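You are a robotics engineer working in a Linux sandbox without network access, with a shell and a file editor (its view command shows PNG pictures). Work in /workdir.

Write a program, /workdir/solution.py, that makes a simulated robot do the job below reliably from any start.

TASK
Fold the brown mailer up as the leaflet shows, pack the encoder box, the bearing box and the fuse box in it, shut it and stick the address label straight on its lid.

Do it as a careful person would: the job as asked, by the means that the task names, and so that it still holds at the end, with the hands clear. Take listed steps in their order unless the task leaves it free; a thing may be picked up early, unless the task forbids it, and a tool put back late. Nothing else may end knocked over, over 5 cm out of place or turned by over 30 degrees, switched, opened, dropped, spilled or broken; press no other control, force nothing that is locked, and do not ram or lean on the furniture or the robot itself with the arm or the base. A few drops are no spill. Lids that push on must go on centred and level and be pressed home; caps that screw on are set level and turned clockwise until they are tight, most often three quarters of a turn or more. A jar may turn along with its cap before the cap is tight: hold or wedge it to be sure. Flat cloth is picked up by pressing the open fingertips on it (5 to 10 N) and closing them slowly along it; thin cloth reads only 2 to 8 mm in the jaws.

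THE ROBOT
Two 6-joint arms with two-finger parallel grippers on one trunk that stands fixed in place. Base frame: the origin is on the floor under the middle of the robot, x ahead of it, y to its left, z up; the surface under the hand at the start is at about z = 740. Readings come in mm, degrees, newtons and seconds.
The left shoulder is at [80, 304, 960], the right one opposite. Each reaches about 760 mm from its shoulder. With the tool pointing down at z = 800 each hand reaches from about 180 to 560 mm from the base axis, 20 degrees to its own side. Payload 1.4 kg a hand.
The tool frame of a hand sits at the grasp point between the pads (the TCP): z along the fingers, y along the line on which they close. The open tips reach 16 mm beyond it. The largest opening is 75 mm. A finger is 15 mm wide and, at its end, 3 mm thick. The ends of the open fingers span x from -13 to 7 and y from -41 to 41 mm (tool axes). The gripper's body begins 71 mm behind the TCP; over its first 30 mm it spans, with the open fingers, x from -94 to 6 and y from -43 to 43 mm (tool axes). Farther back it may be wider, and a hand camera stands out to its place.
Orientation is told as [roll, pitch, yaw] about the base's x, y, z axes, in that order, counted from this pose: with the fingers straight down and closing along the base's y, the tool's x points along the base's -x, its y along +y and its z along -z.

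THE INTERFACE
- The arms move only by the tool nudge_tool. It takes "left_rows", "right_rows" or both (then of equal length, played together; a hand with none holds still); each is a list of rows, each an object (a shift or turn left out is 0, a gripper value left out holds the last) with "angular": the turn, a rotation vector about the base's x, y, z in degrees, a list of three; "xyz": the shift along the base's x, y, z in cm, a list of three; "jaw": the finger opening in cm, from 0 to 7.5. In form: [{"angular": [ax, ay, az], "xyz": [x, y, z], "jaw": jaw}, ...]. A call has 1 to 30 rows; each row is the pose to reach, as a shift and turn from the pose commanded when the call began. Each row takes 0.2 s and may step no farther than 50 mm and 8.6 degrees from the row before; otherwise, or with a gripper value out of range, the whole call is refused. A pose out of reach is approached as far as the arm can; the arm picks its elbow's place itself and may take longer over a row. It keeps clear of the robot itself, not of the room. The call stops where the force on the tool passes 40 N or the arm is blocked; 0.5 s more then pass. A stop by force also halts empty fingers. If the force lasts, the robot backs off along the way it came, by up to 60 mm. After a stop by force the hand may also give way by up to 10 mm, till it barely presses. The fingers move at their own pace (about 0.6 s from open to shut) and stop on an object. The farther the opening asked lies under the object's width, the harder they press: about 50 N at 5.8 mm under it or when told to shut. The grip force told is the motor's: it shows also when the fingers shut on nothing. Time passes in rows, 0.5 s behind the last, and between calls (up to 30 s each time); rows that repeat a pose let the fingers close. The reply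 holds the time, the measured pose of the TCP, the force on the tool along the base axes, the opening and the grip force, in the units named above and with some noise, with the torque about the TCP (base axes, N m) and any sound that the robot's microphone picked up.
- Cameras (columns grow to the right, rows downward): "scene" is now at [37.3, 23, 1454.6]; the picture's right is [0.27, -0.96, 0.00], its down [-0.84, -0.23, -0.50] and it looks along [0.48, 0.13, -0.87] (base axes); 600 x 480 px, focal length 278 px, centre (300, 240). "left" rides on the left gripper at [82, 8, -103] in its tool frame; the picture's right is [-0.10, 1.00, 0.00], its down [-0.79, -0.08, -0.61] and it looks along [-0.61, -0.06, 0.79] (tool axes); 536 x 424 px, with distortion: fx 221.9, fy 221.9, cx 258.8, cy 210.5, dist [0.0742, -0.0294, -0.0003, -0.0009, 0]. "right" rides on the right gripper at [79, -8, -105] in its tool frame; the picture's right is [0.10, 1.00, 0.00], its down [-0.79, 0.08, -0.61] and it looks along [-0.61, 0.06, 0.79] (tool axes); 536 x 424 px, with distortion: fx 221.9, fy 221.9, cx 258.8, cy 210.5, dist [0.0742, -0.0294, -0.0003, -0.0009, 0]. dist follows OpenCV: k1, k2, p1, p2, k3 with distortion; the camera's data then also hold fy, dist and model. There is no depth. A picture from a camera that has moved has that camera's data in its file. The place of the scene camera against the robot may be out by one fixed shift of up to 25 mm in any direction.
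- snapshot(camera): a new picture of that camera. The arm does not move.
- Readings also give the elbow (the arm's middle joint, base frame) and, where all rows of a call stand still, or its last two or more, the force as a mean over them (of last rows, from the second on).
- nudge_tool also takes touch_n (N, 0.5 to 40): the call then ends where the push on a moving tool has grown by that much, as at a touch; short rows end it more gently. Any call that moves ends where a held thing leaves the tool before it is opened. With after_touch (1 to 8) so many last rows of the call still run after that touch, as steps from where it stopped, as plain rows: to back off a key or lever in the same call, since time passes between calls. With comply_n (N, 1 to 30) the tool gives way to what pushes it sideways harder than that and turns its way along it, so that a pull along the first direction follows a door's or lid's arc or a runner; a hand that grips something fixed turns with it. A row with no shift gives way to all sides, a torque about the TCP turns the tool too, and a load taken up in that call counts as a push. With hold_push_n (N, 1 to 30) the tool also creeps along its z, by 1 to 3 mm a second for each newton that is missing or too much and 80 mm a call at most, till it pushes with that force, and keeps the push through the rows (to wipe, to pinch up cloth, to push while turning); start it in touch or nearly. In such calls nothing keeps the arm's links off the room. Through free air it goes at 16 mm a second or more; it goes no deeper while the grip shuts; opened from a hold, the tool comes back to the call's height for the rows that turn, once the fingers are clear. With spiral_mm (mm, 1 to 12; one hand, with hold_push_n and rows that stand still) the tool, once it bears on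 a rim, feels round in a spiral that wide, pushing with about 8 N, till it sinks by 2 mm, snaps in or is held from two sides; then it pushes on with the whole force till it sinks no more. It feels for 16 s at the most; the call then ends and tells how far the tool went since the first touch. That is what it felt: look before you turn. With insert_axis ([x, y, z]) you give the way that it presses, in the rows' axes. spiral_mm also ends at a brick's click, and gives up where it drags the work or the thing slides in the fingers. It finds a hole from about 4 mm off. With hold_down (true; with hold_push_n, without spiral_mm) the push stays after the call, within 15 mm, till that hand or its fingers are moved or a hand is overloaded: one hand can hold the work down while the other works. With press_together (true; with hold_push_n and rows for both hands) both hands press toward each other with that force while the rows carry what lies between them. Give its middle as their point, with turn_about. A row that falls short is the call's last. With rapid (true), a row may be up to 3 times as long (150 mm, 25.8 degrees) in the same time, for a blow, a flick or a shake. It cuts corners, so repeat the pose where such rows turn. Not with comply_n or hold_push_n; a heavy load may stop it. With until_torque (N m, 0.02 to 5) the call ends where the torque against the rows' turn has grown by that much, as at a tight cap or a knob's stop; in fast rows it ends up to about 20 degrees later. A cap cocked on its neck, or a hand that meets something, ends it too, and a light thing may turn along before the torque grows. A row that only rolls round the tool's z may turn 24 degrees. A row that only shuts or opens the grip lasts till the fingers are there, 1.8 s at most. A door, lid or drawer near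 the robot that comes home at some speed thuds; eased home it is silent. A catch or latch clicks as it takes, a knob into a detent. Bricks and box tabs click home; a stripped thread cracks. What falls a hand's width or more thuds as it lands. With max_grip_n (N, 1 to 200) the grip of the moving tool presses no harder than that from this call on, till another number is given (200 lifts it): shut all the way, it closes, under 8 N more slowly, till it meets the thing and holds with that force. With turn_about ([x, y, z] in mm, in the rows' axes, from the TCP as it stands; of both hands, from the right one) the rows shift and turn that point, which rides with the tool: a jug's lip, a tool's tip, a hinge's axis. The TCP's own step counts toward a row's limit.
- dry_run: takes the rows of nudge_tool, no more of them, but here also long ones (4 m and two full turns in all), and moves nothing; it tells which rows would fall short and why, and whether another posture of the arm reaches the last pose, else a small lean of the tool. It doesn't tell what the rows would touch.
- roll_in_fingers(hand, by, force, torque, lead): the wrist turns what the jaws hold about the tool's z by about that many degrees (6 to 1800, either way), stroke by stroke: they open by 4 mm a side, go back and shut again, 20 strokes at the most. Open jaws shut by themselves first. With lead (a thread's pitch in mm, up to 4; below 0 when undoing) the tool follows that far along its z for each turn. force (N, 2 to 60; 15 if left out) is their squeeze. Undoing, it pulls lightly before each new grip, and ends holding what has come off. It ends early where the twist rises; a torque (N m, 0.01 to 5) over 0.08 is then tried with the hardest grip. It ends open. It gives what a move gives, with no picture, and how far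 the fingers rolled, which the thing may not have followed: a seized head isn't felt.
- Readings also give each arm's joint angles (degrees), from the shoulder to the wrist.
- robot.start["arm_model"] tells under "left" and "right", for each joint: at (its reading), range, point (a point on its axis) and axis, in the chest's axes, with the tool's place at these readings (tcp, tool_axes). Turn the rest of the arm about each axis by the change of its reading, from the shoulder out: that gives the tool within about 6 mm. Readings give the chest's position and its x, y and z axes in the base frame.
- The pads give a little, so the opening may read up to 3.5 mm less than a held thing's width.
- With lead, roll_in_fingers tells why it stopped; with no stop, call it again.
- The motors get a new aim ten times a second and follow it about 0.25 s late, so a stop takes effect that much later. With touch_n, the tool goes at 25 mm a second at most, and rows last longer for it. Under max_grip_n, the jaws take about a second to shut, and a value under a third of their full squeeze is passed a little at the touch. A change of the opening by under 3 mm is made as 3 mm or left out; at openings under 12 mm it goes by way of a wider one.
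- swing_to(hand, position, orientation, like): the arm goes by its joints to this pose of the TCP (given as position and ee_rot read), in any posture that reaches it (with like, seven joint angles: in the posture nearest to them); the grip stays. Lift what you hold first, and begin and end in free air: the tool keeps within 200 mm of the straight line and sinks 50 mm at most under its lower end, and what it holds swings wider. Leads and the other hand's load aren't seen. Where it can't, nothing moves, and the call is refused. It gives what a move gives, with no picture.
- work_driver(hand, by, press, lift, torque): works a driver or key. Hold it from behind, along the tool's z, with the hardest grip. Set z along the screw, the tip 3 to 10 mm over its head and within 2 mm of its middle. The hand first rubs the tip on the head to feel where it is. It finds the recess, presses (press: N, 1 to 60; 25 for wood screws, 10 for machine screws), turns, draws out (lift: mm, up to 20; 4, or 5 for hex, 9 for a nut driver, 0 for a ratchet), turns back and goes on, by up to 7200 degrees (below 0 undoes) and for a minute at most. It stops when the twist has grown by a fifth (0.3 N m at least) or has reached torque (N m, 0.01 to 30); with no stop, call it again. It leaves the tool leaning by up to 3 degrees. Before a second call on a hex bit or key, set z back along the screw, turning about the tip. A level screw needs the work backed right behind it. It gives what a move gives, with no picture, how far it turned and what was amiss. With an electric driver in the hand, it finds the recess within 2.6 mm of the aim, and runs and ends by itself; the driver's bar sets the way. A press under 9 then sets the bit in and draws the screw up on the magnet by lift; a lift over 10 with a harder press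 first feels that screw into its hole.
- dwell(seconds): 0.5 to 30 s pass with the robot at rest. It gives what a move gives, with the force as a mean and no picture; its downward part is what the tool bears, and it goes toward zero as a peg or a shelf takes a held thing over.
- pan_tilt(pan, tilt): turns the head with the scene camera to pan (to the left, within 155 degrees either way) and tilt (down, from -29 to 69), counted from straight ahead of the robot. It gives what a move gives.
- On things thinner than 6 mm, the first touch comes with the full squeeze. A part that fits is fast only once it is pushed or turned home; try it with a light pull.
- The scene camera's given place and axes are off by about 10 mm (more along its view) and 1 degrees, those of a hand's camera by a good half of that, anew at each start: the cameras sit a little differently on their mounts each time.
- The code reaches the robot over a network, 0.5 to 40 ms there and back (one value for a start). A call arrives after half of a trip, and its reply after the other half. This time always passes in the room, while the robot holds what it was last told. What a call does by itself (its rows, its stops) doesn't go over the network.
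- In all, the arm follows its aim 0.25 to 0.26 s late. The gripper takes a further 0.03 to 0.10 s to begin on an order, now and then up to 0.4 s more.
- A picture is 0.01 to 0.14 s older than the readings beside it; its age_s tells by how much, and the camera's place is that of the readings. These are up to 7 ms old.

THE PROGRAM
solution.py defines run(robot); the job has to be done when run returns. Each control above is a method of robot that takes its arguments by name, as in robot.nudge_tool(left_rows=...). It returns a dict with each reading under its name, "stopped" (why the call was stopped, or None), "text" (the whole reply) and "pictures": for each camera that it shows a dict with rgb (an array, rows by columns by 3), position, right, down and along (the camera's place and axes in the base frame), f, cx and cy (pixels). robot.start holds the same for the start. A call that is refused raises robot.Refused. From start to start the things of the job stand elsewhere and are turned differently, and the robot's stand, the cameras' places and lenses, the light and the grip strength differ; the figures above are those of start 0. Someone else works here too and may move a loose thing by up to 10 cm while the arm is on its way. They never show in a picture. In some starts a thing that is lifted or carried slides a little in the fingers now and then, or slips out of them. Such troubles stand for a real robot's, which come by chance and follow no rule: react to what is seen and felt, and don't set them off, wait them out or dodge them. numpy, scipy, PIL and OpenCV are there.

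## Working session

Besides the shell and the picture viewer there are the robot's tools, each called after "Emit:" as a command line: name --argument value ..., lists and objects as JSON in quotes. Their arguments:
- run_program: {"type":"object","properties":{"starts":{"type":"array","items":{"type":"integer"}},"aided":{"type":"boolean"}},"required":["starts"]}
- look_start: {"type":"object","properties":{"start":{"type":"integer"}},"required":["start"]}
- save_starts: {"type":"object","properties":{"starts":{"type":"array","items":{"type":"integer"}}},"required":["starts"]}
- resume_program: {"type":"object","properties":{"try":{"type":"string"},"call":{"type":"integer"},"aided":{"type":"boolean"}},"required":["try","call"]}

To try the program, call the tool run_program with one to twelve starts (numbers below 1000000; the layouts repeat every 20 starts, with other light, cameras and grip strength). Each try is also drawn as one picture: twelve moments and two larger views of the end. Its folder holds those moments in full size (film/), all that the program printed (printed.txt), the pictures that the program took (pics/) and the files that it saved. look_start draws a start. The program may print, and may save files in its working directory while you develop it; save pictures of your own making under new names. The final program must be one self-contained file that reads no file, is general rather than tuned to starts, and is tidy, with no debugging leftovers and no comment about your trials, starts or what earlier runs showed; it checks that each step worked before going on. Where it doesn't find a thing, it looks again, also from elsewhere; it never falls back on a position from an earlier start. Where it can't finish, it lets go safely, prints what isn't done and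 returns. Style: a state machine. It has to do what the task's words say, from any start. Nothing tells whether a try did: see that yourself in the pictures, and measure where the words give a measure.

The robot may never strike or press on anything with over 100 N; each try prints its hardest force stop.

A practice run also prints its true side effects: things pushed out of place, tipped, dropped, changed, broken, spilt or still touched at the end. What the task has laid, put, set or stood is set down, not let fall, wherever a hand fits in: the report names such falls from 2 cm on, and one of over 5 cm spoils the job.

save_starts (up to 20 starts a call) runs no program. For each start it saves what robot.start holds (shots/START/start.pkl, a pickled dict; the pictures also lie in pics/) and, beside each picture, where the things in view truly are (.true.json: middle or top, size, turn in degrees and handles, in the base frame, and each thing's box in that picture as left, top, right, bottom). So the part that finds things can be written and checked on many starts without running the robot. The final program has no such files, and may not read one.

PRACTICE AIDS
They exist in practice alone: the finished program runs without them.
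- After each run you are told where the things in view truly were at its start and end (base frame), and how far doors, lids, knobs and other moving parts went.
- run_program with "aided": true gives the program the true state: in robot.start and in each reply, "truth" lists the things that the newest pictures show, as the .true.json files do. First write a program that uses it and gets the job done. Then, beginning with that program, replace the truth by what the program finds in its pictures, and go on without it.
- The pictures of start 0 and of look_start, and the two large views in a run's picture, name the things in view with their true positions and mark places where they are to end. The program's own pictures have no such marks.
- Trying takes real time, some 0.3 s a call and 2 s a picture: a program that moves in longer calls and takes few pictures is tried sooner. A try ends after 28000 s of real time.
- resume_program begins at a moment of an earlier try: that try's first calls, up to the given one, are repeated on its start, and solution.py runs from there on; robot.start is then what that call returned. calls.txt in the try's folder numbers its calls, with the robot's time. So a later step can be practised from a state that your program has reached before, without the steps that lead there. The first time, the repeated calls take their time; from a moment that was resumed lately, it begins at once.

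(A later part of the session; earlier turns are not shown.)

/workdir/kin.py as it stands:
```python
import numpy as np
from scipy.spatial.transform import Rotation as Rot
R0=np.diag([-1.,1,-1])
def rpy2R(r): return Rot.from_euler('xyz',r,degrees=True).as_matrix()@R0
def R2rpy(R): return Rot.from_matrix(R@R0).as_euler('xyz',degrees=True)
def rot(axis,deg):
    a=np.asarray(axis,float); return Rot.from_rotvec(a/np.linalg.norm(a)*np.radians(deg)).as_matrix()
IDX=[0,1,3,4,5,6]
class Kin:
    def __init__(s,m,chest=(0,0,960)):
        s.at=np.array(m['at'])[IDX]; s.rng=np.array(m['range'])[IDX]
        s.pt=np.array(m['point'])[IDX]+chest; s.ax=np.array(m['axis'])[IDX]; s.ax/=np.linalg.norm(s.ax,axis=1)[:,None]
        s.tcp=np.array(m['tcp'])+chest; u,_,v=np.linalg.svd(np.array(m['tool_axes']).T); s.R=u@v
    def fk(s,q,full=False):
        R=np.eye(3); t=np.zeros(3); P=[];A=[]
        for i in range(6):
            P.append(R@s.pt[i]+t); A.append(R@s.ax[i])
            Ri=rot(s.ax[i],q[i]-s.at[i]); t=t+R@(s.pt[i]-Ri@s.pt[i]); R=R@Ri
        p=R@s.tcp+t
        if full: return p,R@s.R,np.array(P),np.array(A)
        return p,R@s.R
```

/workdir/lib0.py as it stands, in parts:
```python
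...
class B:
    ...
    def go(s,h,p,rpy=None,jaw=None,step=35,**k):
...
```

```bash
cd /workdir; cat >> kin.py <<'E'
LO=np.array([-148,-88,2,-88,2,-118.]); HI=np.array([173,118,175,88,178,118.])
def ik(h,p,R):
    """joint angles as read, or None; elbow-up branch"""
    sg=1 if h=='right' else -1
    W=np.asarray(p,float)-166.3*R[:,2]-44*R[:,0]
    d=W-[60,-300*sg,960]; az=np.arctan2(d[1],d[0])
    Rl=rot([0,0,1],-np.degrees(az))@R; z=Rl[:,2]
    yaw=np.arcsin(np.clip(z[1],-1,1)); pit=np.arctan2(-z[2],z[0])
    if pit<-np.pi/2: pit+=2*np.pi
    r=np.hypot(d[0],d[1])-20-74*np.cos(pit); hz=d[2]+74*np.sin(pit)
    L1,L2=264,np.hypot(245,60); D=np.hypot(r,hz)
    c=(D*D-L1*L1-L2*L2)/(2*L1*L2)
    if abs(c)>1: return None
    e=np.arccos(c); q2=np.arctan2(r,hz)-np.arctan2(L2*np.sin(e),L1+L2*np.cos(e))
    q3=np.degrees(e)+np.degrees(np.arctan2(60,245)); q2=np.degrees(q2)
    q4=np.degrees(pit)-q2-q3+90
    M=(rot([0,1,0],np.degrees(pit))@rot([0,0,1],np.degrees(yaw))).T@Rl
    roll=np.degrees(np.arctan2(M[1,0],-M[2,0]))
    return np.array([sg*np.degrees(az),q2,q3,q4,90-sg*np.degrees(yaw),sg*roll])
def margin(h,p,R):
    q=ik(h,p,R)
    if q is None: return -99
    return min((q-LO).min(),(HI-q).min(),q[2]-14)
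E
python3 - <<'E'
import pickle,numpy as np
from kin import *
np.set_printoptions(precision=2,suppress=True)
d=pickle.load(open(f'shots/0/start.pkl','rb'))
for h in ('left','right'):
    k=Kin(d['arm_model'][h])
    for q in ([10,30,70,50,70,40],[-30,60,100,-20,120,-100]):
        p,R=k.fk(q); print(q,ik(h,p,R))
for y in (-60,40,140):
  for z in (900,1000):
    print(y,z,[ (pt,round(margin('right',[700,y,z],rpy2R([0,pt,0])))) for pt in (-30,-50,-70)])
E
python3 - <<'E'
import json,cv2,numpy as np
c=json.load(open('shots/4/pics/000_scene.json'))
def ray(u,v): return np.array(c['along'])+np.array(c['right'])*(u-c['cx'])/c['f']+np.array(c['down'])*(v-c['cy'])/c['f']
for u,v in ((198,158),(338,162),(5,310),(560,315),(60,100),(495,100)):
    r=ray(u,v); print(np.array(c['position'])+r*(740-c['position'][2])/r[2])
for u,v in ((183,30),(351,41)):
    r=ray(u,v); print([np.round(np.array(c['position'])+r*(x-c['position'][0])/r[0]) for x in (700,750,800)])
E
```

```text
[10, 30, 70, 50, 70, 40] [10.   30.   69.99 50.   70.01 40.  ]
[-30, 60, 100, -20, 120, -100] [-29.99  60.01 100.   -20.01 120.01 -99.99]
[10, 30, 70, 50, 70, 40] [ 9.99 30.   70.   50.   69.99 40.  ]
[-30, 60, 100, -20, 120, -100] [ -30.01   59.98   99.99  -19.98  119.99 -100.01]
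-60 900 [(-30, -99), (-50, -99), (-70, 49)]
-60 1000 [(-30, -99), (-50, -99), (-70, 34)]
40 900 [(-30, -99), (-50, -99), (-70, -99)]
40 1000 [(-30, -99), (-50, -99), (-70, -99)]
140 900 [(-30, -99), (-50, -99), (-70, -99)]
140 1000 [(-30, -99), (-50, -99), (-70, -99)]
[667.90804995 318.53262304 740.        ]
[ 655.70444797 -109.86095796  740.        ]
[198.2307943  701.04016254 740.        ]
[ 197.33490107 -609.63098772  740.        ]
[922.93952142 836.5329406  740.        ]
[ 935.40365667 -665.17010133  740.        ]
[array([ 700.,  249., 1088.]), array([ 750.,  267., 1061.]), array([ 800.,  286., 1034.])]
[array([ 700., -102., 1068.]), array([ 750., -110., 1040.]), array([ 800., -118., 1011.])]
```

```bash
cd /workdir; cat kin.py lib0.py > solution.py; cat >> solution.py <<'E'
def run(robot):
    b=B(robot)
    b.go('left',[450,350,980],[0,-40,0])
    for z,x in ((1000,690),(870,650)):
        for y in ((250,160,70) if z==1000 else (70,160,250)):
            print(margin('left',[x,y,z],rpy2R([0,-60,0])))
            b.go('left',[x,y,z],[0,-60,0]); robot.snapshot(camera='left')
    b.go('left',[450,350,950],[0,-30,0])
    b.go('right',[450,-300,980],[0,-40,0])
    for z,x in ((1000,690),(870,650)):
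        y=-40
        print(margin('right',[x,y,z],rpy2R([0,-60,0])))
        b.go('right',[x,y,z],[0,-60,0]); robot.snapshot(camera='right')
    b.go('right',[450,-100,900],[0,-10,0])
    print(robot.dry_run(right_rows=[{'xyz':[0,0,0]},{'xyz':[50,0,0]}])['text'])
    print(robot.dry_run(right_rows=[{'xyz':[1,0,0]}])['text'])
    for p in ([400,-100,860],[400,0,860],[330,0,860],[450,-40,860]):
        b.go('right',p,[0,-5,0]); robot.snapshot(camera='right')
    b.go('right',[380,-200,900],[0,-5,0])
    for p in ([400,180,860],[400,80,860],[330,80,860],[480,120,860]):
        b.go('left',p,[0,-5,0]); robot.snapshot(camera='left')
E
```

```text
(no output)
```

Emit:
run_program --starts '[4]' --aided true

```text
start 4: the program ran to its end; ended at 33 s after 39 calls; force stops 0; side effects: none; picture: runs/003_start4/film.png
truly, at the start (base frame, mm): brown mailer middle [381.0, 39.0, 741.0], turned -94.0 degrees; encoder box middle [578.0, 373.0, 748.0], turned 28.0 degrees; brown mailer inside top [385.0, 39.0, 743.0], turned -94.0 degrees; bearing box middle [576.0, 457.0, 748.0], turned 180.0 degrees; fuse box middle [517.0, 258.0, 748.0], turned -120.0 degrees; address label middle [377.0, -287.0, 815.0], turned -67.0 degrees; label feeder middle [420.0, -268.0, 777.0], turned -67.0 degrees; brown mailer right inner wall middle [368.0, -165.0, 741.0], turned to -0.0 degrees (shut 90.0, open 0.0); brown mailer right wall top middle [371.0, -126.0, 741.0], turned to -0.0 degrees (shut 90.0, open 0.0); brown mailer right outer wall middle [373.0, -86.0, 741.0], turned to -0.0 degrees (shut 90.0, open 0.0); brown mailer right front ear middle [293.0, -61.0, 741.0], turned to -0.0 degrees (shut 90.0, open 0.0); brown mailer right back ear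 middle [456.0, -71.0, 741.0], turned to 0.0 degrees (shut 90.0, open 0.0); brown mailer left inner wall middle [394.0, 242.0, 741.0], turned to -0.0 degrees (shut 90.0, open 0.0); brown mailer right lid wing middle [537.0, -74.0, 741.0], turned to 0.0 degrees (shut 90.0, open 0.0)
truly, at the end (base frame, mm): brown mailer middle [381.0, 39.0, 741.0], turned -94.0 degrees; encoder box middle [578.0, 373.0, 748.0], turned 28.0 degrees; brown mailer inside top [385.0, 39.0, 743.0], turned -94.0 degrees; bearing box middle [576.0, 457.0, 748.0], turned 180.0 degrees; fuse box middle [517.0, 258.0, 748.0], turned -120.0 degrees; address label middle [377.0, -287.0, 815.0], turned -67.0 degrees; brown mailer left back ear middle [469.0, 139.0, 741.0], turned to 0.0 degrees (shut 90.0, open 0.0); label feeder middle [420.0, -268.0, 777.0], turned -67.0 degrees; brown mailer left lid wing middle [550.0, 132.0, 741.0], turned to 0.0 degrees (shut 90.0, open 0.0); brown mailer back wall middle [464.0, 34.0, 741.0], turned to -0.0 degrees (shut 90.0, open 0.0); brown mailer right inner wall middle [368.0, -165.0, 741.0], turned to -0.0 degrees (shut 90.0, open 0.0); brown mailer lid middle [545.0, 29.0, 741.0], turned to -0.0 degrees (shut 90.0, open 0.0); brown mailer left outer wall middle [389.0, 164.0, 741.0], turned to -0.0 degrees (shut 90.0, open 0.0); brown mailer right wall top middle [371.0, -126.0, 741.0], turned to -0.0 degrees (shut 90.0, open 0.0); brown mailer left wall top middle [391.0, 203.0, 741.0], turned to -0.0 degrees (shut 90.0, open 0.0); brown mailer right outer wall middle [373.0, -86.0, 741.0], turned to -0.0 degrees (shut 90.0, open 0.0)
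truly, parts that move: brown mailer right inner wall turns from 90 (shut) to 0 (open) degrees: -0 at the start, -0 to -0 on the way, -0 at the end; brown mailer right wall top turns from 90 (shut) to 0 (open) degrees: -0 at the start, -0 to -0 on the way, -0 at the end; brown mailer right outer wall turns from 90 (shut) to 0 (open) degrees: -0 at the start, -0 to -0 on the way, -0 at the end; brown mailer right front ear turns from 90 (shut) to 0 (open) degrees: -0 at the start, -0 to -0 on the way, -0 at the end; brown mailer right back ear turns from 90 (shut) to 0 (open) degrees: 0 at the start, 0 to 0 on the way, 0 at the end; brown mailer left inner wall turns from 90 (shut) to 0 (open) degrees: -0 at the start, -0 to -0 on the way, -0 at the end; brown mailer right lid wing turns from 90 (shut) to 0 (open) degrees: 0 at the start, 0 to 0 on the way, 0 at the end; brown mailer left wall top turns from 90 (shut) to 0 (open) degrees: -0 at the start, -0 to -0 on the way, -0 at the end
74.4] [-0.7, -38.1, -1.4] [4.8, 1.5, 1.4] None 2.5 []
48.47462921430069
left [ 690  250 1000] [0, -60, 0] -> [682.6, 249.8, 1001.4] [0.1, -58.9, -1.5] [-6.4, 1.0, -1.8] None 4.6 []
39.08766769809219
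left [ 690  160 1000] [0, -60, 0] -> [689.3, 155.3, 1012.0] [-1.0, -61.4, -1.4] [-9.1, 2.7, -3.2] None 5.8 []
4.298280885697217
left [ 690   70 1000] [0, -60, 0] -> [693.2, 63.2, 1017.9] [-2.6, -62.5, 0.1] [-4.1, 1.5, -0.1] None 7.0 []
60.71184530932493
left [650  70 870] [0, -60, 0] -> [646.2, 73.1, 865.1] [1.8, -57.7, -2.7] [3.2, -0.9, 0.7] None 8.3 []
73.6284062151558
left [650 160 870] [0, -60, 0] -> [646.4, 165.9, 847.8] [2.1, -57.1, 0.3] [6.8, -1.9, -1.9] None 9.5 []
72.80456857929039
left [650 250 870] [0, -60, 0] -> [647.6, 254.7, 850.4] [1.0, -57.4, 1.3] [5.9, -0.6, -1.7] None 10.7 []
left [450 350 950] [0, -30, 0] -> [454.8, 351.0, 941.4] [0.8, -29.9, 0.5] [0.8, -1.6, -1.7] None 12.8 []
right [ 450 -300  980] [0, -40, 0] -> [444.3, -300.1, 972.1] [0.2, -36.8, 1.0] [4.0, -1.4, 1.4] None 14.7 []
-99
right [ 690  -40 1000] [0, -60, 0] -> [682.3, -52.0, 1016.8] [2.6, -61.4, -1.2] [-2.6, -2.7, -0.2] None 17.6 []
54.10810117996661
right [650 -40 870] [0, -60, 0] -> [625.8, -63.2, 829.2] [-5.0, -52.8, 5.1] [7.0, 2.8, -3.3] None 19.0 []
right [ 450 -100  900] [0, -10, 0] -> [439.0, -113.8, 879.7] [-1.8, -9.0, 1.5] [0.5, 0.2, -2.6] None 21.2 []
right hand would fall short: row 2 (row 2: joint 4 at its end (1 is at the shoulder); short by 415.0 mm and 0.0 degrees; no clear posture reaches the last pose from here)
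every row is in reach
right [ 400 -100  860] [0, -5, 0] -> [380.8, -124.6, 848.1] [-2.7, -0.9, 0.5] [4.3, 2.4, -2.1] None 22.2 []
right [400   0 860] [0, -5, 0] -> [392.9, -12.0, 863.1] [1.4, -6.3, 1.1] [-6.4, -4.6, -1.7] None 23.3 []
right [330   0 860] [0, -5, 0] -> [315.5, -16.8, 853.5] [-1.5, -2.3, 1.0] [4.3, 4.7, 0.0] None 24.4 []
right [450 -40 860] [0, -5, 0] -> [443.6, -48.1, 864.1] [1.2, -6.9, -1.4] [-6.1, -4.0, -0.9] None 25.8 []
right [ 380 -200  900] [0, -5, 0] -> [364.7, -213.7, 895.0] [-1.4, -2.5, -1.2] [4.5, 1.1, 0.9] None 27.6 []
left [400 180 860] [0, -5, 0] -> [398.0, 179.0, 860.6] [-0.8, -5.7, -1.0] [-5.8, 1.8, 0.6] None 29.4 []
left [400  80 860] [0, -5, 0] -> [400.8, 76.6, 864.3] [-2.1, -5.8, -1.4] [-5.3, 2.9, -0.6] None 30.6 []
left [330  80 860] [0, -5, 0] -> [324.6, 82.5, 856.6] [0.5, -2.1, -1.3] [2.8, -2.7, 0.4] None 31.6 []
left [480 120 860] [0, -5, 0] -> [485.4, 116.2, 867.0] [-1.1, -7.3, 1.1] [-6.9, 2.4, -0.6] None 33.2 []
```

```bash
cd /workdir; ls runs/003_start4/pics | grep png | tr '\n' ' '; python3 -c "
import cv2, numpy as np,glob
fs=sorted(glob.glob('runs/003_start4/pics/*.png'))[3:]
ims=[cv2.imread(f)[::-1,::-1] for f in fs]
cv2.imwrite('v/a.png',np.vstack([np.hstack(ims[:3]),np.hstack(ims[3:6])]))
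cv2.imwrite('v/b.png',np.vstack([np.hstack(ims[8:11]),np.hstack(ims[12:15])]))
"
```

```text
000_left.png 000_right.png 000_scene.png 003_left.png 006_left.png 008_left.png 010_left.png 012_left.png 014_left.png 019_right.png 022_right.png 027_right.png 029_right.png 032_right.png 034_right.png 037_left.png 040_left.png 042_left.png 044_left.png 
```

View /workdir/v/a.png

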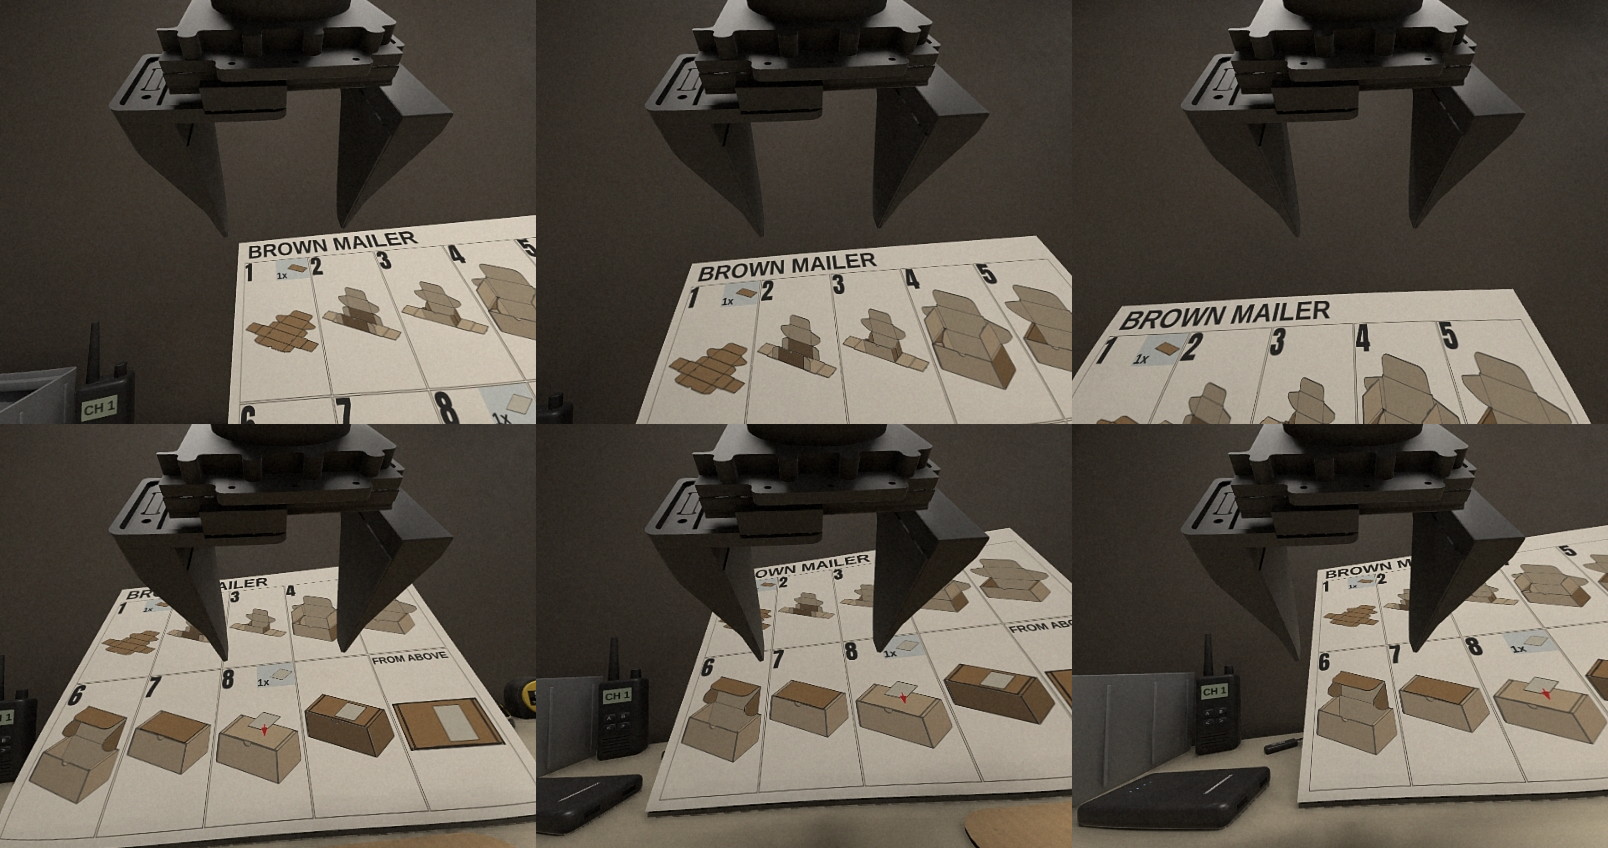

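View /workdir/v/b.png

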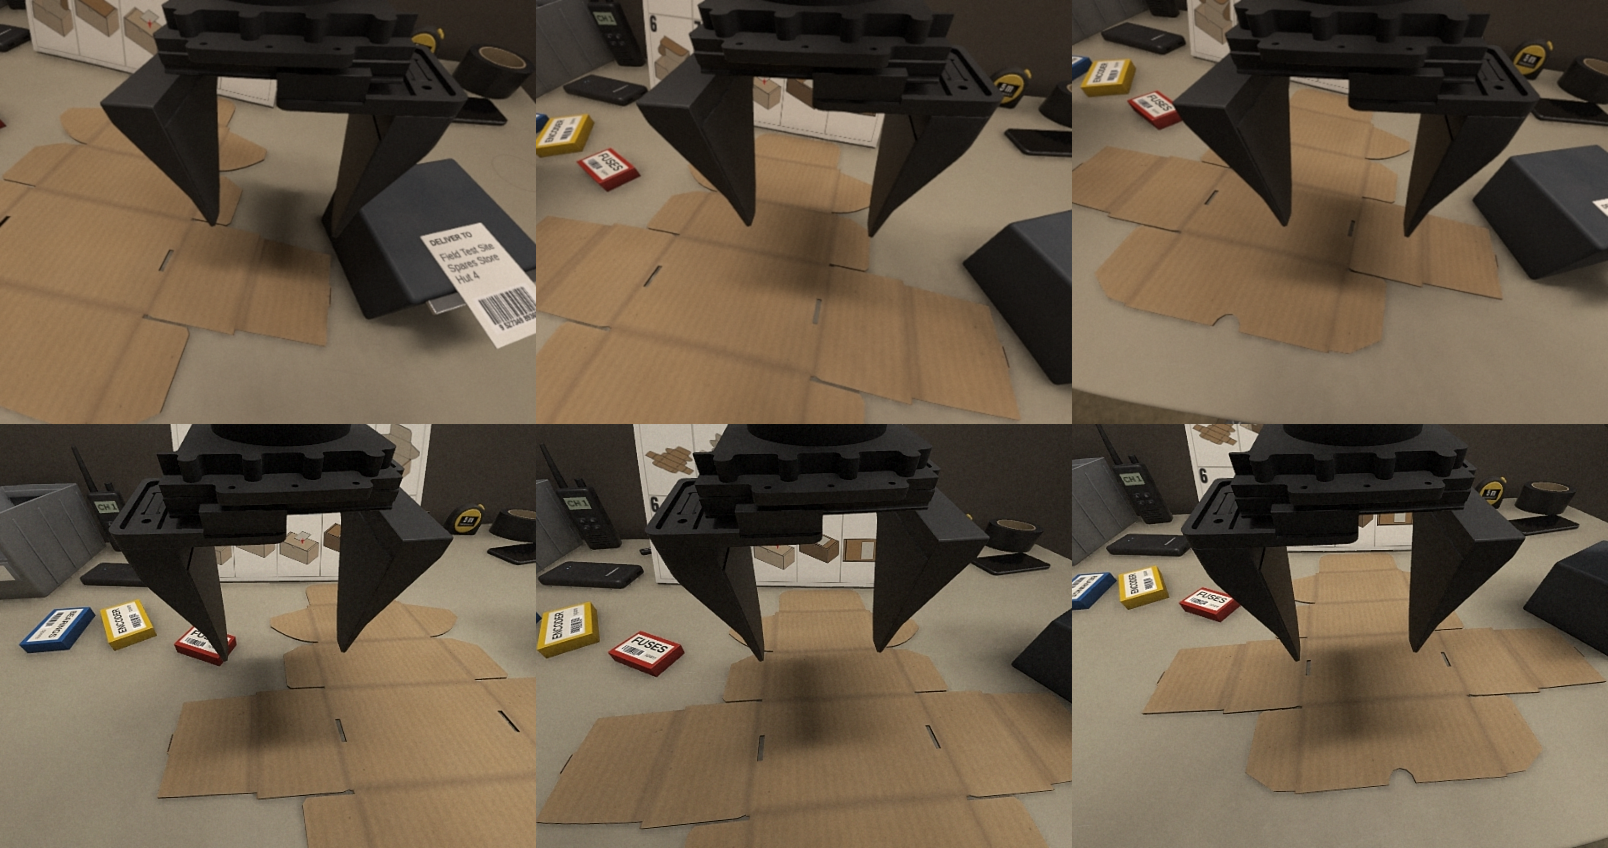

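```bash
cd /workdir; python3 -c "
import cv2, numpy as np,glob
d='runs/003_start4/pics/'
a=cv2.imread(d+'006_left.png')[::-1,::-1][270:410,110:536]
b=cv2.imread(d+'012_left.png')[::-1,::-1][200:350,110:536]
c=cv2.imread(d+'010_left.png')[::-1,::-1][250:400,20:520]
f=lambda x:cv2.resize(x,(1500,int(x.shape[0]*1500/x.shape[1])),interpolation=cv2.INTER_CUBIC)
cv2.imwrite('v/a.png',np.clip(np.vstack([f(a),f(b),f(c)])*1.3,0,255).astype('uint8'))
"
```

```text
(no output)
```

View /workdir/v/a.png

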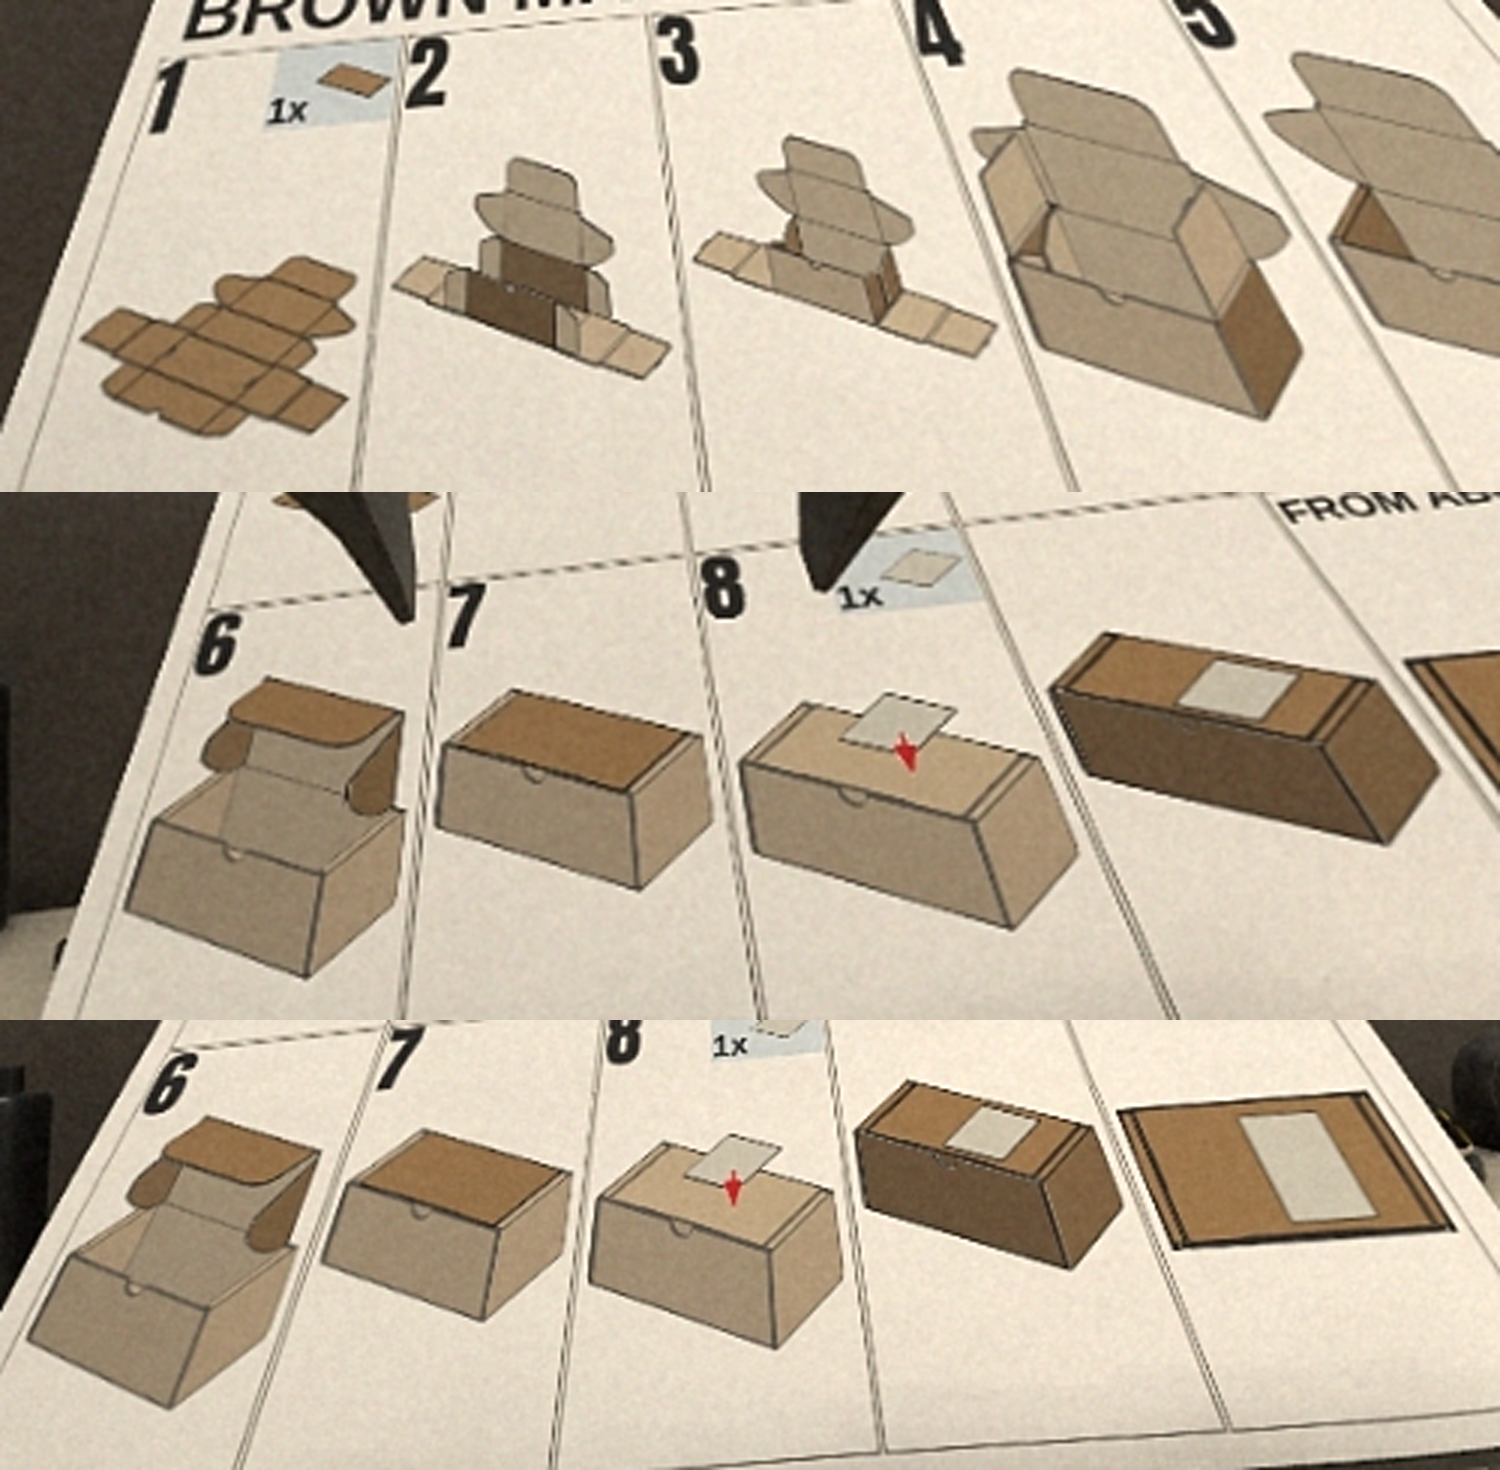

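```bash
cd /workdir; cat kin.py lib0.py > solution.py; cat >> solution.py <<'E'
def run(robot):
    b=B(robot); rng=np.random.default_rng(1); log=[]
    K={h:Kin(robot.start['arm_model'][h]) for h in b.p}
    def rec(o,tag): log.append((tag,{h:(b.p[h].copy(),b.R[h].copy()) for h in b.p},{k:v for k,v in o.items() if k not in('pictures','truth')}))
    def goq(qs,n,tag,hold=0):
        rows={}
        for h in qs:
            q0=ik(h,b.p[h],b.R[h]); rr=[]
            for i in list(range(1,n+1))+[n]*hold:
                p,R=K[h].fk(q0+(qs[h]-q0)*i/n)
                rr.append({'xyz':list((p-b.p[h])/10),'angular':list(Rot.from_matrix(R@b.R[h].T).as_rotvec(degrees=True))})
            rows[h+'_rows']=rr; b.p[h],b.R[h]=p,R
        o=robot.nudge_tool(**rows); rec(o,tag)
        if o['stopped'] or 'short' in o['text']: print(tag,o['stopped'],o['text'][:200])
    rec(robot.start,'start')
    home={'left':ik('left',[380,260,900],rpy2R([0,-15,0])),'right':ik('right',[380,-260,930],rpy2R([0,-15,0]))}
    goq(home,20,'home')
    for j in range(6):
        for d in [4,4.3,4.6,5,5,4.5,4,3.5,3,2.5,2,1.5,1,0,-1,-2,-4,-3,-2,-1,0]:
            goq({h:home[h]+np.eye(6)[j]*d for h in home},2,('joint',j,d))
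    for k in range(50):
        qs={}
        for h,s in(('left',1),('right',-1)):
            while True:
                p=[rng.uniform(300,550),s*rng.uniform(170,330),rng.uniform(880,960)]; R=rpy2R([rng.uniform(-30,30),rng.uniform(-45,0),rng.uniform(-50,50)])
                if margin(h,p,R)>8: break
            qs[h]=ik(h,p,R)
        goq(qs,20 if k%2 else 28,('rand',k))
        if k%5==0:
            rec(robot.dwell(seconds=2),('dwell',k))
    pickle.dump(log,open('fric.pkl','wb'))
E
```

```text
(no output)
```

Emit:
run_program --starts '[4,8]'

```text
start 4: the program ran to its end; ended at 418 s after 187 calls; force stops 0; side effects: none; picture: runs/004_start4/film.png
truly, at the start (base frame, mm): brown mailer middle [381.0, 39.0, 741.0], turned -94.0 degrees; encoder box middle [578.0, 373.0, 748.0], turned 28.0 degrees; brown mailer inside top [385.0, 39.0, 743.0], turned -94.0 degrees; bearing box middle [576.0, 457.0, 748.0], turned 180.0 degrees; fuse box middle [517.0, 258.0, 748.0], turned -120.0 degrees; address label middle [377.0, -287.0, 815.0], turned -67.0 degrees; label feeder middle [420.0, -268.0, 777.0], turned -67.0 degrees; brown mailer right inner wall middle [368.0, -165.0, 741.0], turned to -0.0 degrees (shut 90.0, open 0.0); brown mailer right wall top middle [371.0, -126.0, 741.0], turned to -0.0 degrees (shut 90.0, open 0.0); brown mailer right outer wall middle [373.0, -86.0, 741.0], turned to -0.0 degrees (shut 90.0, open 0.0); brown mailer right front ear middle [293.0, -61.0, 741.0], turned to -0.0 degrees (shut 90.0, open 0.0); brown mailer right back ear middle [456.0, -71.0, 741.0], turned to 0.0 degrees (shut 90.0, open 0.0); brown mailer left inner wall middle [394.0, 242.0, 741.0], turned to -0.0 degrees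 (shut 90.0, open 0.0); brown mailer right lid wing middle [537.0, -74.0, 741.0], turned to 0.0 degrees (shut 90.0, open 0.0)
truly, at the end (base frame, mm): brown mailer middle [381.0, 39.0, 741.0], turned -94.0 degrees; brown mailer inside top [385.0, 39.0, 743.0], turned -94.0 degrees; bearing box middle [576.0, 457.0, 748.0], turned 180.0 degrees; fuse box middle [517.0, 258.0, 748.0], turned -120.0 degrees; address label middle [377.0, -287.0, 815.0], turned -67.0 degrees; label feeder middle [420.0, -268.0, 777.0], turned -67.0 degrees; brown mailer left inner wall middle [394.0, 242.0, 741.0], turned to -0.0 degrees (shut 90.0, open 0.0); brown mailer left wall top middle [391.0, 203.0, 741.0], turned to -0.0 degrees (shut 90.0, open 0.0); brown mailer left outer wall middle [389.0, 164.0, 741.0], turned to -0.0 degrees (shut 90.0, open 0.0); brown mailer left back ear middle [469.0, 139.0, 741.0], turned to 0.0 degrees (shut 90.0, open 0.0); brown mailer left front ear middle [306.0, 149.0, 741.0], turned to -0.0 degrees (shut 90.0, open 0.0); brown mailer left lid wing middle [550.0, 132.0, 741.0], turned to 0.0 degrees (shut 90.0, open 0.0); brown mailer back wall middle [464.0, 34.0, 741.0], turned to -0.0 degrees (shut 90.0, open 0.0); brown mailer right inner wall middle [368.0, -165.0, 741.0], turned to -0.0 degrees (shut 90.0, open 0.0); brown mailer front wall middle [298.0, 44.0, 741.0], turned to -0.0 degrees (shut 90.0, open 0.0); brown mailer lid middle [545.0, 29.0, 741.0], turned to -0.0 degrees (shut 90.0, open 0.0)
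truly, parts that move: brown mailer right inner wall turns from 90 (shut) to 0 (open) degrees: -0 at the start, -0 to -0 on the way, -0 at the end; brown mailer right wall top turns from 90 (shut) to 0 (open) degrees: -0 at the start, -0 to -0 on the way, -0 at the end; brown mailer right outer wall turns from 90 (shut) to 0 (open) degrees: -0 at the start, -0 to -0 on the way, -0 at the end; brown mailer right front ear turns from 90 (shut) to 0 (open) degrees: -0 at the start, -0 to -0 on the way, -0 at the end; brown mailer right back ear turns from 90 (shut) to 0 (open) degrees: 0 at the start, 0 to 0 on the way, 0 at the end; brown mailer left inner wall turns from 90 (shut) to 0 (open) degrees: -0 at the start, -0 to -0 on the way, -0 at the end; brown mailer right lid wing turns from 90 (shut) to 0 (open) degrees: 0 at the start, 0 to 0 on the way, 0 at the end; brown mailer left wall top turns from 90 (shut) to 0 (open) degrees: -0 at the start, -0 to -0 on the way, -0 at the end

start 8: the program ran to its end; ended at 412 s after 187 calls; force stops 0; side effects: none; picture: runs/004_start8/film.png
truly, at the start (base frame, mm): brown mailer middle [494.0, 6.0, 741.0], turned 116.0 degrees; encoder box middle [477.0, 416.0, 748.0], turned 19.0 degrees; brown mailer inside top [491.0, 4.0, 743.0], turned 116.0 degrees; bearing box middle [465.0, 257.0, 748.0], turned 20.0 degrees; fuse box middle [589.0, 306.0, 748.0], turned 149.0 degrees; address label middle [405.0, -310.0, 815.0], turned -86.0 degrees; label feeder middle [452.0, -307.0, 777.0], turned -86.0 degrees; brown mailer left lid wing middle [392.0, -158.0, 741.0], turned to 0.0 degrees (shut 90.0, open 0.0); brown mailer left back ear middle [466.0, -124.0, 741.0], turned to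 0.0 degrees (shut 90.0, open 0.0); brown mailer left inner wall middle [582.0, -178.0, 741.0], turned to -0.0 degrees (shut 90.0, open 0.0); brown mailer tuck flap middle [276.0, -98.0, 741.0], turned to -0.0 degrees (shut 90.0, open 0.0); brown mailer left wall top middle [565.0, -143.0, 741.0], turned to -0.0 degrees (shut 90.0, open 0.0); brown mailer right inner wall middle [406.0, 190.0, 741.0], turned to -0.0 degrees (shut 90.0, open 0.0)
truly, at the end (base frame, mm): brown mailer middle [494.0, 6.0, 741.0], turned 116.0 degrees; encoder box middle [477.0, 416.0, 748.0], turned 19.0 degrees; brown mailer inside top [491.0, 4.0, 743.0], turned 116.0 degrees; bearing box middle [465.0, 257.0, 748.0], turned 20.0 degrees; fuse box middle [589.0, 306.0, 748.0], turned 149.0 degrees; address label middle [405.0, -310.0, 815.0], turned -86.0 degrees; label feeder middle [452.0, -307.0, 777.0], turned -86.0 degrees; brown mailer right inner wall middle [406.0, 190.0, 741.0], turned to -0.0 degrees (shut 90.0, open 0.0); brown mailer right wall top middle [423.0, 155.0, 741.0], turned to -0.0 degrees (shut 90.0, open 0.0); brown mailer right outer wall middle [440.0, 119.0, 741.0], turned to -0.0 degrees (shut 90.0, open 0.0); brown mailer right front ear middle [522.0, 136.0, 741.0], turned to -0.0 degrees (shut 90.0, open 0.0); brown mailer right back ear middle [375.0, 66.0, 741.0], turned to 0.0 degrees (shut 90.0, open 0.0); brown mailer left inner wall middle [582.0, -178.0, 741.0], turned to -0.0 degrees (shut 90.0, open 0.0); brown mailer left wall top middle [565.0, -143.0, 741.0], turned to -0.0 degrees (shut 90.0, open 0.0); brown mailer left lid wing middle [392.0, -158.0, 741.0], turned to 0.0 degrees (shut 90.0, open 0.0); brown mailer left back ear middle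 [466.0, -124.0, 741.0], turned to 0.0 degrees (shut 90.0, open 0.0)
truly, parts that move: brown mailer left lid wing turns from 90 (shut) to 0 (open) degrees: 0 at the start, 0 to 0 on the way, 0 at the end; brown mailer left back ear turns from 90 (shut) to 0 (open) degrees: 0 at the start, 0 to 0 on the way, 0 at the end; brown mailer left inner wall turns from 90 (shut) to 0 (open) degrees: -0 at the start, -0 to -0 on the way, -0 at the end; brown mailer tuck flap turns from 90 (shut) to 0 (open) degrees: -0 at the start, -0 to -0 on the way, -0 at the end; brown mailer left wall top turns from 90 (shut) to 0 (open) degrees: -0 at the start, -0 to -0 on the way, -0 at the end; brown mailer right inner wall turns from 90 (shut) to 0 (open) degrees: -0 at the start, -0 to -0 on the way, -0 at the end; brown mailer right wall top turns from 90 (shut) to 0 (open) degrees: -0 at the start, -0 to -0 on the way, -0 at the end; brown mailer right outer wall turns from 90 (shut) to 0 (open) degrees: -0 at the start, -0 to -0 on the way, -0 at the end
```

```bash
cd /workdir; ls runs/*/ | tail -20
```

```text
printed.txt
solution.py

runs/004_start4/:
calls.txt
film
film.png
fric.pkl
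pics
printed.txt
solution.py

runs/004_start8/:
calls.txt
film
film.png
fric.pkl
pics
printed.txt
solution.py
```

```bash
cd /workdir; ls -l --time-style=full-iso runs/004*/ | cut -c30-; cat runs/004*/printed.txt | head; python3 - <<'E'
import pickle,numpy as np
from kin import *
np.set_printoptions(precision=2,suppress=True,linewidth=200)
for st in (4,8):
  log=pickle.load(open(f'runs/004_start{st}/fric.pkl','rb'))
  for h in ('left','right'):
    print(st,h)
    for j in range(6):
        L=[l for l in log if l[0][0]=='joint' and l[0][1]==j]
        e=[(ik(h,np.array(l[2][h+'_position']),rpy2R(l[2][h+'_ee_rot']))-ik(h,*l[1][h]))[j] for l in L]
        if j==0 and h=='left': print('  ',np.array([l[0][2] for l in L]))
        print(j,np.array(e))
E
```

```text
035 1970-01-01 00:00:00.000000000 +0000 calls.txt
096 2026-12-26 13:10:01.352804346 +0000 film
034 1970-01-01 00:00:00.000000000 +0000 film.png
279 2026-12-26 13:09:40.301870405 +0000 fric.pkl
096 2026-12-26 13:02:41.248036945 +0000 pics
  0 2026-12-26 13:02:41.230087562 +0000 printed.txt
133 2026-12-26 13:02:40.711180451 +0000 solution.py



033 1970-01-01 00:00:00.000000000 +0000 calls.txt
096 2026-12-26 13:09:44.912803653 +0000 film
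065 1970-01-01 00:00:00.000000000 +0000 film.png
874 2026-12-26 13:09:25.691727365 +0000 fric.pkl
096 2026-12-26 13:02:41.602894678 +0000 pics
  0 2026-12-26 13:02:41.575085079 +0000 printed.txt
133 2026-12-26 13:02:40.833118488 +0000 solution.py
4 left
   [ 4.   4.3  4.6  5.   5.   4.5  4.   3.5  3.   2.5  2.   1.5  1.   0.  -1.  -2.  -4.  -3.  -2.  -1.   0. ]
0 [-0.34 -0.54 -0.58 -0.57 -0.55 -0.05  0.19  0.47  0.52  0.55  0.43  0.43  0.47  0.41  0.52  0.43  0.26 -0.44 -0.64 -0.59 -0.58]
1 [-0.97 -1.2  -1.15 -1.   -0.91 -0.41  0.1   0.5   0.98  1.48  1.81  1.49  1.84  1.62  1.62  1.51  1.55  0.63 -0.39 -1.12 -1.17]
2 [-1.43 -0.97 -1.04 -0.76 -0.84 -0.34  0.14  0.7   1.14  1.46  0.95  1.42  1.07  1.35  0.98  1.3   1.44  0.39 -0.56 -0.95 -1.18]
3 [-0.94 -0.89 -1.02 -1.25 -1.17 -0.6  -0.12  0.36  0.83  1.22  1.2   1.13  1.3   1.1   1.19  1.38  1.49  0.31 -0.58 -1.12 -1.21]
4 [-1.7  -1.02 -1.01 -1.23 -1.23 -0.6  -0.13  0.26  0.65  1.04  1.15  1.45  1.12  1.55  1.42  1.31  1.59  0.17 -0.61 -1.32 -1.32]
5 [-1.2  -1.01 -0.69 -1.13 -1.09 -0.56 -0.09  0.41  0.69  0.82  0.87  0.82  0.71  0.69  1.02  0.67  0.88 -0.2  -0.68 -0.95 -1.18]
4 right
0 [-0.67 -0.71 -0.77 -0.69 -0.63 -0.22  0.06  0.41  0.41  0.38  0.39  0.45  0.4   0.58  0.49  0.45  0.5  -0.1  -0.64 -0.64 -0.65]
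1 [-1.24 -1.16 -1.45 -1.13 -1.12 -0.64 -0.16  0.28  0.77  1.26  1.78  1.82  1.47  1.31  1.66  1.43  1.48  0.55 -0.49 -1.25 -1.15]
2 [-0.87 -0.59 -0.81 -0.5  -0.46 -0.02  0.5   0.97  1.2   1.24  1.3   1.04  1.21  1.21  1.49  1.44  1.43  0.47 -0.6  -0.84 -0.84]
3 [-1.61 -1.3  -1.34 -1.09 -1.12 -0.64 -0.16  0.34  0.8   1.3   1.47  1.65  1.41  1.49  1.38  1.12  1.44  0.21 -0.69 -1.63 -1.46]
4 [-1.33 -0.7  -1.02 -0.93 -0.82 -0.43  0.05  0.46  0.98  1.05  0.95  1.15  1.15  1.05  1.13  1.03  1.12  0.1  -0.71 -1.14 -0.81]
5 [-1.33 -0.95 -1.11 -0.88 -0.87 -0.33  0.04  0.5   0.71  0.77  0.7   0.81  0.74  0.84  0.79  0.82  0.69 -0.36 -1.08 -0.83 -1.14]
8 left
   [ 4.   4.3  4.6  5.   5.   4.5  4.   3.5  3.   2.5  2.   1.5  1.   0.  -1.  -2.  -4.  -3.  -2.  -1.   0. ]
0 [-0.04 -0.29 -0.51 -0.47 -0.45 -0.08  0.18  0.38  0.37  0.24  0.43  0.36  0.45  0.23  0.26  0.49  0.49 -0.15 -0.42 -0.39 -0.44]
1 [-1.31 -1.07 -1.31 -1.14 -1.01 -0.53 -0.11  0.39  0.88  1.36  1.77  1.7   1.56  1.53  1.33  1.83  1.28  0.28 -0.64 -1.58 -1.35]
2 [-0.6  -0.29 -0.5  -0.71 -0.72 -0.22  0.25  0.71  1.2   1.19  0.9   0.94  1.14  1.16  1.1   1.1   1.    0.09 -0.85 -0.91 -0.78]
3 [-1.36 -1.17 -1.4  -1.23 -1.26 -0.65 -0.18  0.2   0.7   1.08  0.94  0.84  1.32  1.09  1.32  1.19  1.17  0.06 -0.95 -1.27 -1.44]
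4 [-1.04 -1.02 -0.85 -1.15 -1.04 -0.55 -0.17  0.35  0.76  1.05  0.96  1.12  1.05  1.11  1.21  1.    1.2   0.19 -0.61 -1.1  -0.9 ]
5 [-1.27 -0.77 -0.92 -0.72 -0.61 -0.19  0.29  0.71  0.84  0.85  0.81  0.9   0.89  0.82  0.74  0.8   0.7  -0.48 -1.28 -0.92 -1.16]
8 right
0 [-0.52 -0.6  -0.55 -0.54 -0.52 -0.18  0.07  0.42  0.26  0.28  0.34  0.24  0.3   0.25  0.21  0.24  0.2  -0.42 -0.65 -0.47 -0.68]
1 [-0.93 -1.14 -1.08 -1.4  -1.39 -0.92 -0.42 -0.    0.49  0.98  1.38  1.56  1.67  1.81  1.53  1.36  1.43  0.47 -0.52 -1.02 -1.25]
2 [-0.55 -0.54 -0.81 -0.33 -0.39  0.16  0.6   1.11  1.27  0.9   1.29  1.42  1.54  1.24  0.88  1.51  1.46  0.52 -0.47 -0.78 -0.63]
3 [-1.6  -1.44 -1.53 -1.31 -1.23 -0.62 -0.12  0.36  0.84  1.12  1.61  1.39  1.16  1.65  1.57  1.44  1.54  0.29 -0.74 -1.19 -1.46]
4 [-1.15 -0.75 -0.95 -0.87 -0.87 -0.34  0.03  0.56  0.93  1.04  1.13  1.02  1.15  1.13  1.2   1.12  1.3   0.29 -0.49 -1.11 -0.91]
5 [-1.39 -0.91 -1.06 -1.04 -0.94 -0.51 -0.09  0.36  0.89  1.04  1.    0.88  0.87  1.07  1.07  0.93  0.94 -0.18 -1.14 -0.89 -1.11]
```

```bash
cd /workdir; python3 - <<'E'
import pickle,numpy as np
from kin import *
np.set_printoptions(precision=2,suppress=True,linewidth=200)
d=pickle.load(open(f'shots/4/start.pkl','rb'))
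for st in (4,8):
  log=pickle.load(open(f'runs/004_start{st}/fric.pkl','rb'))
  for h in ('left','right'):
    k=Kin(d['arm_model'][h]); E=[];T=[];S=[];qp=None;Q=[]
    for l in log:
        qc=ik(h,*l[1][h]); q=ik(h,np.array(l[2][h+'_position']),rpy2R(l[2][h+'_ee_rot']))
        if l[0][0]=='rand':
            p,R,P,A=k.fk(q,True); F=np.array(l[2][h+'_ft_force']); M=np.array(l[2][h+'_ft_torque'])
            tau=np.array([A[i]@(np.cross((p-P[i])/1000,F)+M) for i in range(6)])
            E.append(qc-q);T.append(tau);S.append(qc-qp);Q.append(q)
        if l[0][0]=='dwell' and st==4 and h=='left' and l[0][1]<12: print('dwell drift',q-qq, q-np.array(l[2][h+'_joint angles'])[IDX])
        qp=qc; qq=q
    E,T,S,Q=map(np.array,(E,T,S,Q)); print(st,h)
    for j in range(6):
        a=np.polyfit(np.radians(E[:,j]),T[:,j],1); res=T[:,j]-np.polyval(a,np.radians(E[:,j]))
        pos=E[S[:,j]>4,j];neg=E[S[:,j]<-4,j]
        print(j,'kp %.1f off %.2f res %.3f | + %.2f(%.2f) - %.2f(%.2f)'%(a[0],a[1],res.std(),pos.mean(),pos.std(),neg.mean(),neg.std()))
E
```

```text
dwell drift [ 0.03  0.03  0.03 -0.18  0.27 -0.06] [ 0.    0.   -0.03  0.05 -0.03  0.03]
dwell drift [-0.03  0.05 -0.19  0.3  -0.29 -0.44] [-0.   -0.    0.01  0.02 -0.02 -0.02]
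dwell drift [ 0.03 -0.07  0.15 -0.33  0.    0.15] [-0.05  0.05  0.02 -0.06 -0.07 -0.08]
4 left
0 kp -43.6 off -0.01 res 0.366 | + 0.51(0.10) - -0.48(0.11)
1 kp 22.7 off 0.12 res 0.488 | + 1.42(0.25) - -1.26(0.38)
2 kp -79.3 off -0.33 res 0.483 | + 0.82(0.22) - -1.63(0.21)
3 kp 28.9 off -0.07 res 1.009 | + 1.34(0.25) - -1.19(0.29)
4 kp 1.2 off 0.01 res 0.165 | + 1.37(0.25) - -1.44(0.23)
5 kp -3.0 off -0.01 res 0.116 | + 1.18(0.28) - -1.05(0.29)
4 right
0 kp -38.1 off 0.02 res 0.407 | + 0.64(0.14) - -0.41(0.11)
1 kp 19.3 off 0.08 res 0.388 | + 1.53(0.33) - -1.20(0.29)
2 kp -75.0 off -0.34 res 0.484 | + 0.77(0.21) - -1.60(0.34)
3 kp 20.0 off 0.15 res 1.025 | + 1.65(0.33) - -1.58(0.35)
4 kp 3.8 off 0.01 res 0.155 | + 1.13(0.28) - -1.10(0.23)
5 kp -4.0 off 0.00 res 0.125 | + 1.17(0.22) - -1.05(0.23)
8 left
0 kp -45.3 off -0.02 res 0.360 | + 0.40(0.10) - -0.36(0.10)
1 kp 15.5 off 0.05 res 0.424 | + 1.62(0.25) - -1.36(0.30)
2 kp -76.8 off -0.39 res 0.532 | + 0.69(0.27) - -1.54(0.25)
3 kp 24.5 off -0.06 res 0.955 | + 1.42(0.22) - -1.34(0.29)
4 kp 2.1 off 0.02 res 0.155 | + 1.13(0.22) - -1.17(0.22)
5 kp -2.4 off -0.02 res 0.109 | + 1.23(0.24) - -1.11(0.31)
8 right
0 kp -43.9 off -0.03 res 0.426 | + 0.48(0.18) - -0.31(0.11)
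1 kp 17.2 off 0.04 res 0.373 | + 1.60(0.39) - -1.15(0.22)
2 kp -68.7 off -0.48 res 0.489 | + 0.65(0.17) - -1.73(0.49)
3 kp 18.7 off 0.12 res 0.957 | + 1.72(0.43) - -1.50(0.28)
4 kp 3.0 off 0.03 res 0.163 | + 1.13(0.25) - -1.19(0.26)
5 kp -3.3 off -0.01 res 0.115 | + 1.20(0.26) - -1.18(0.30)
```

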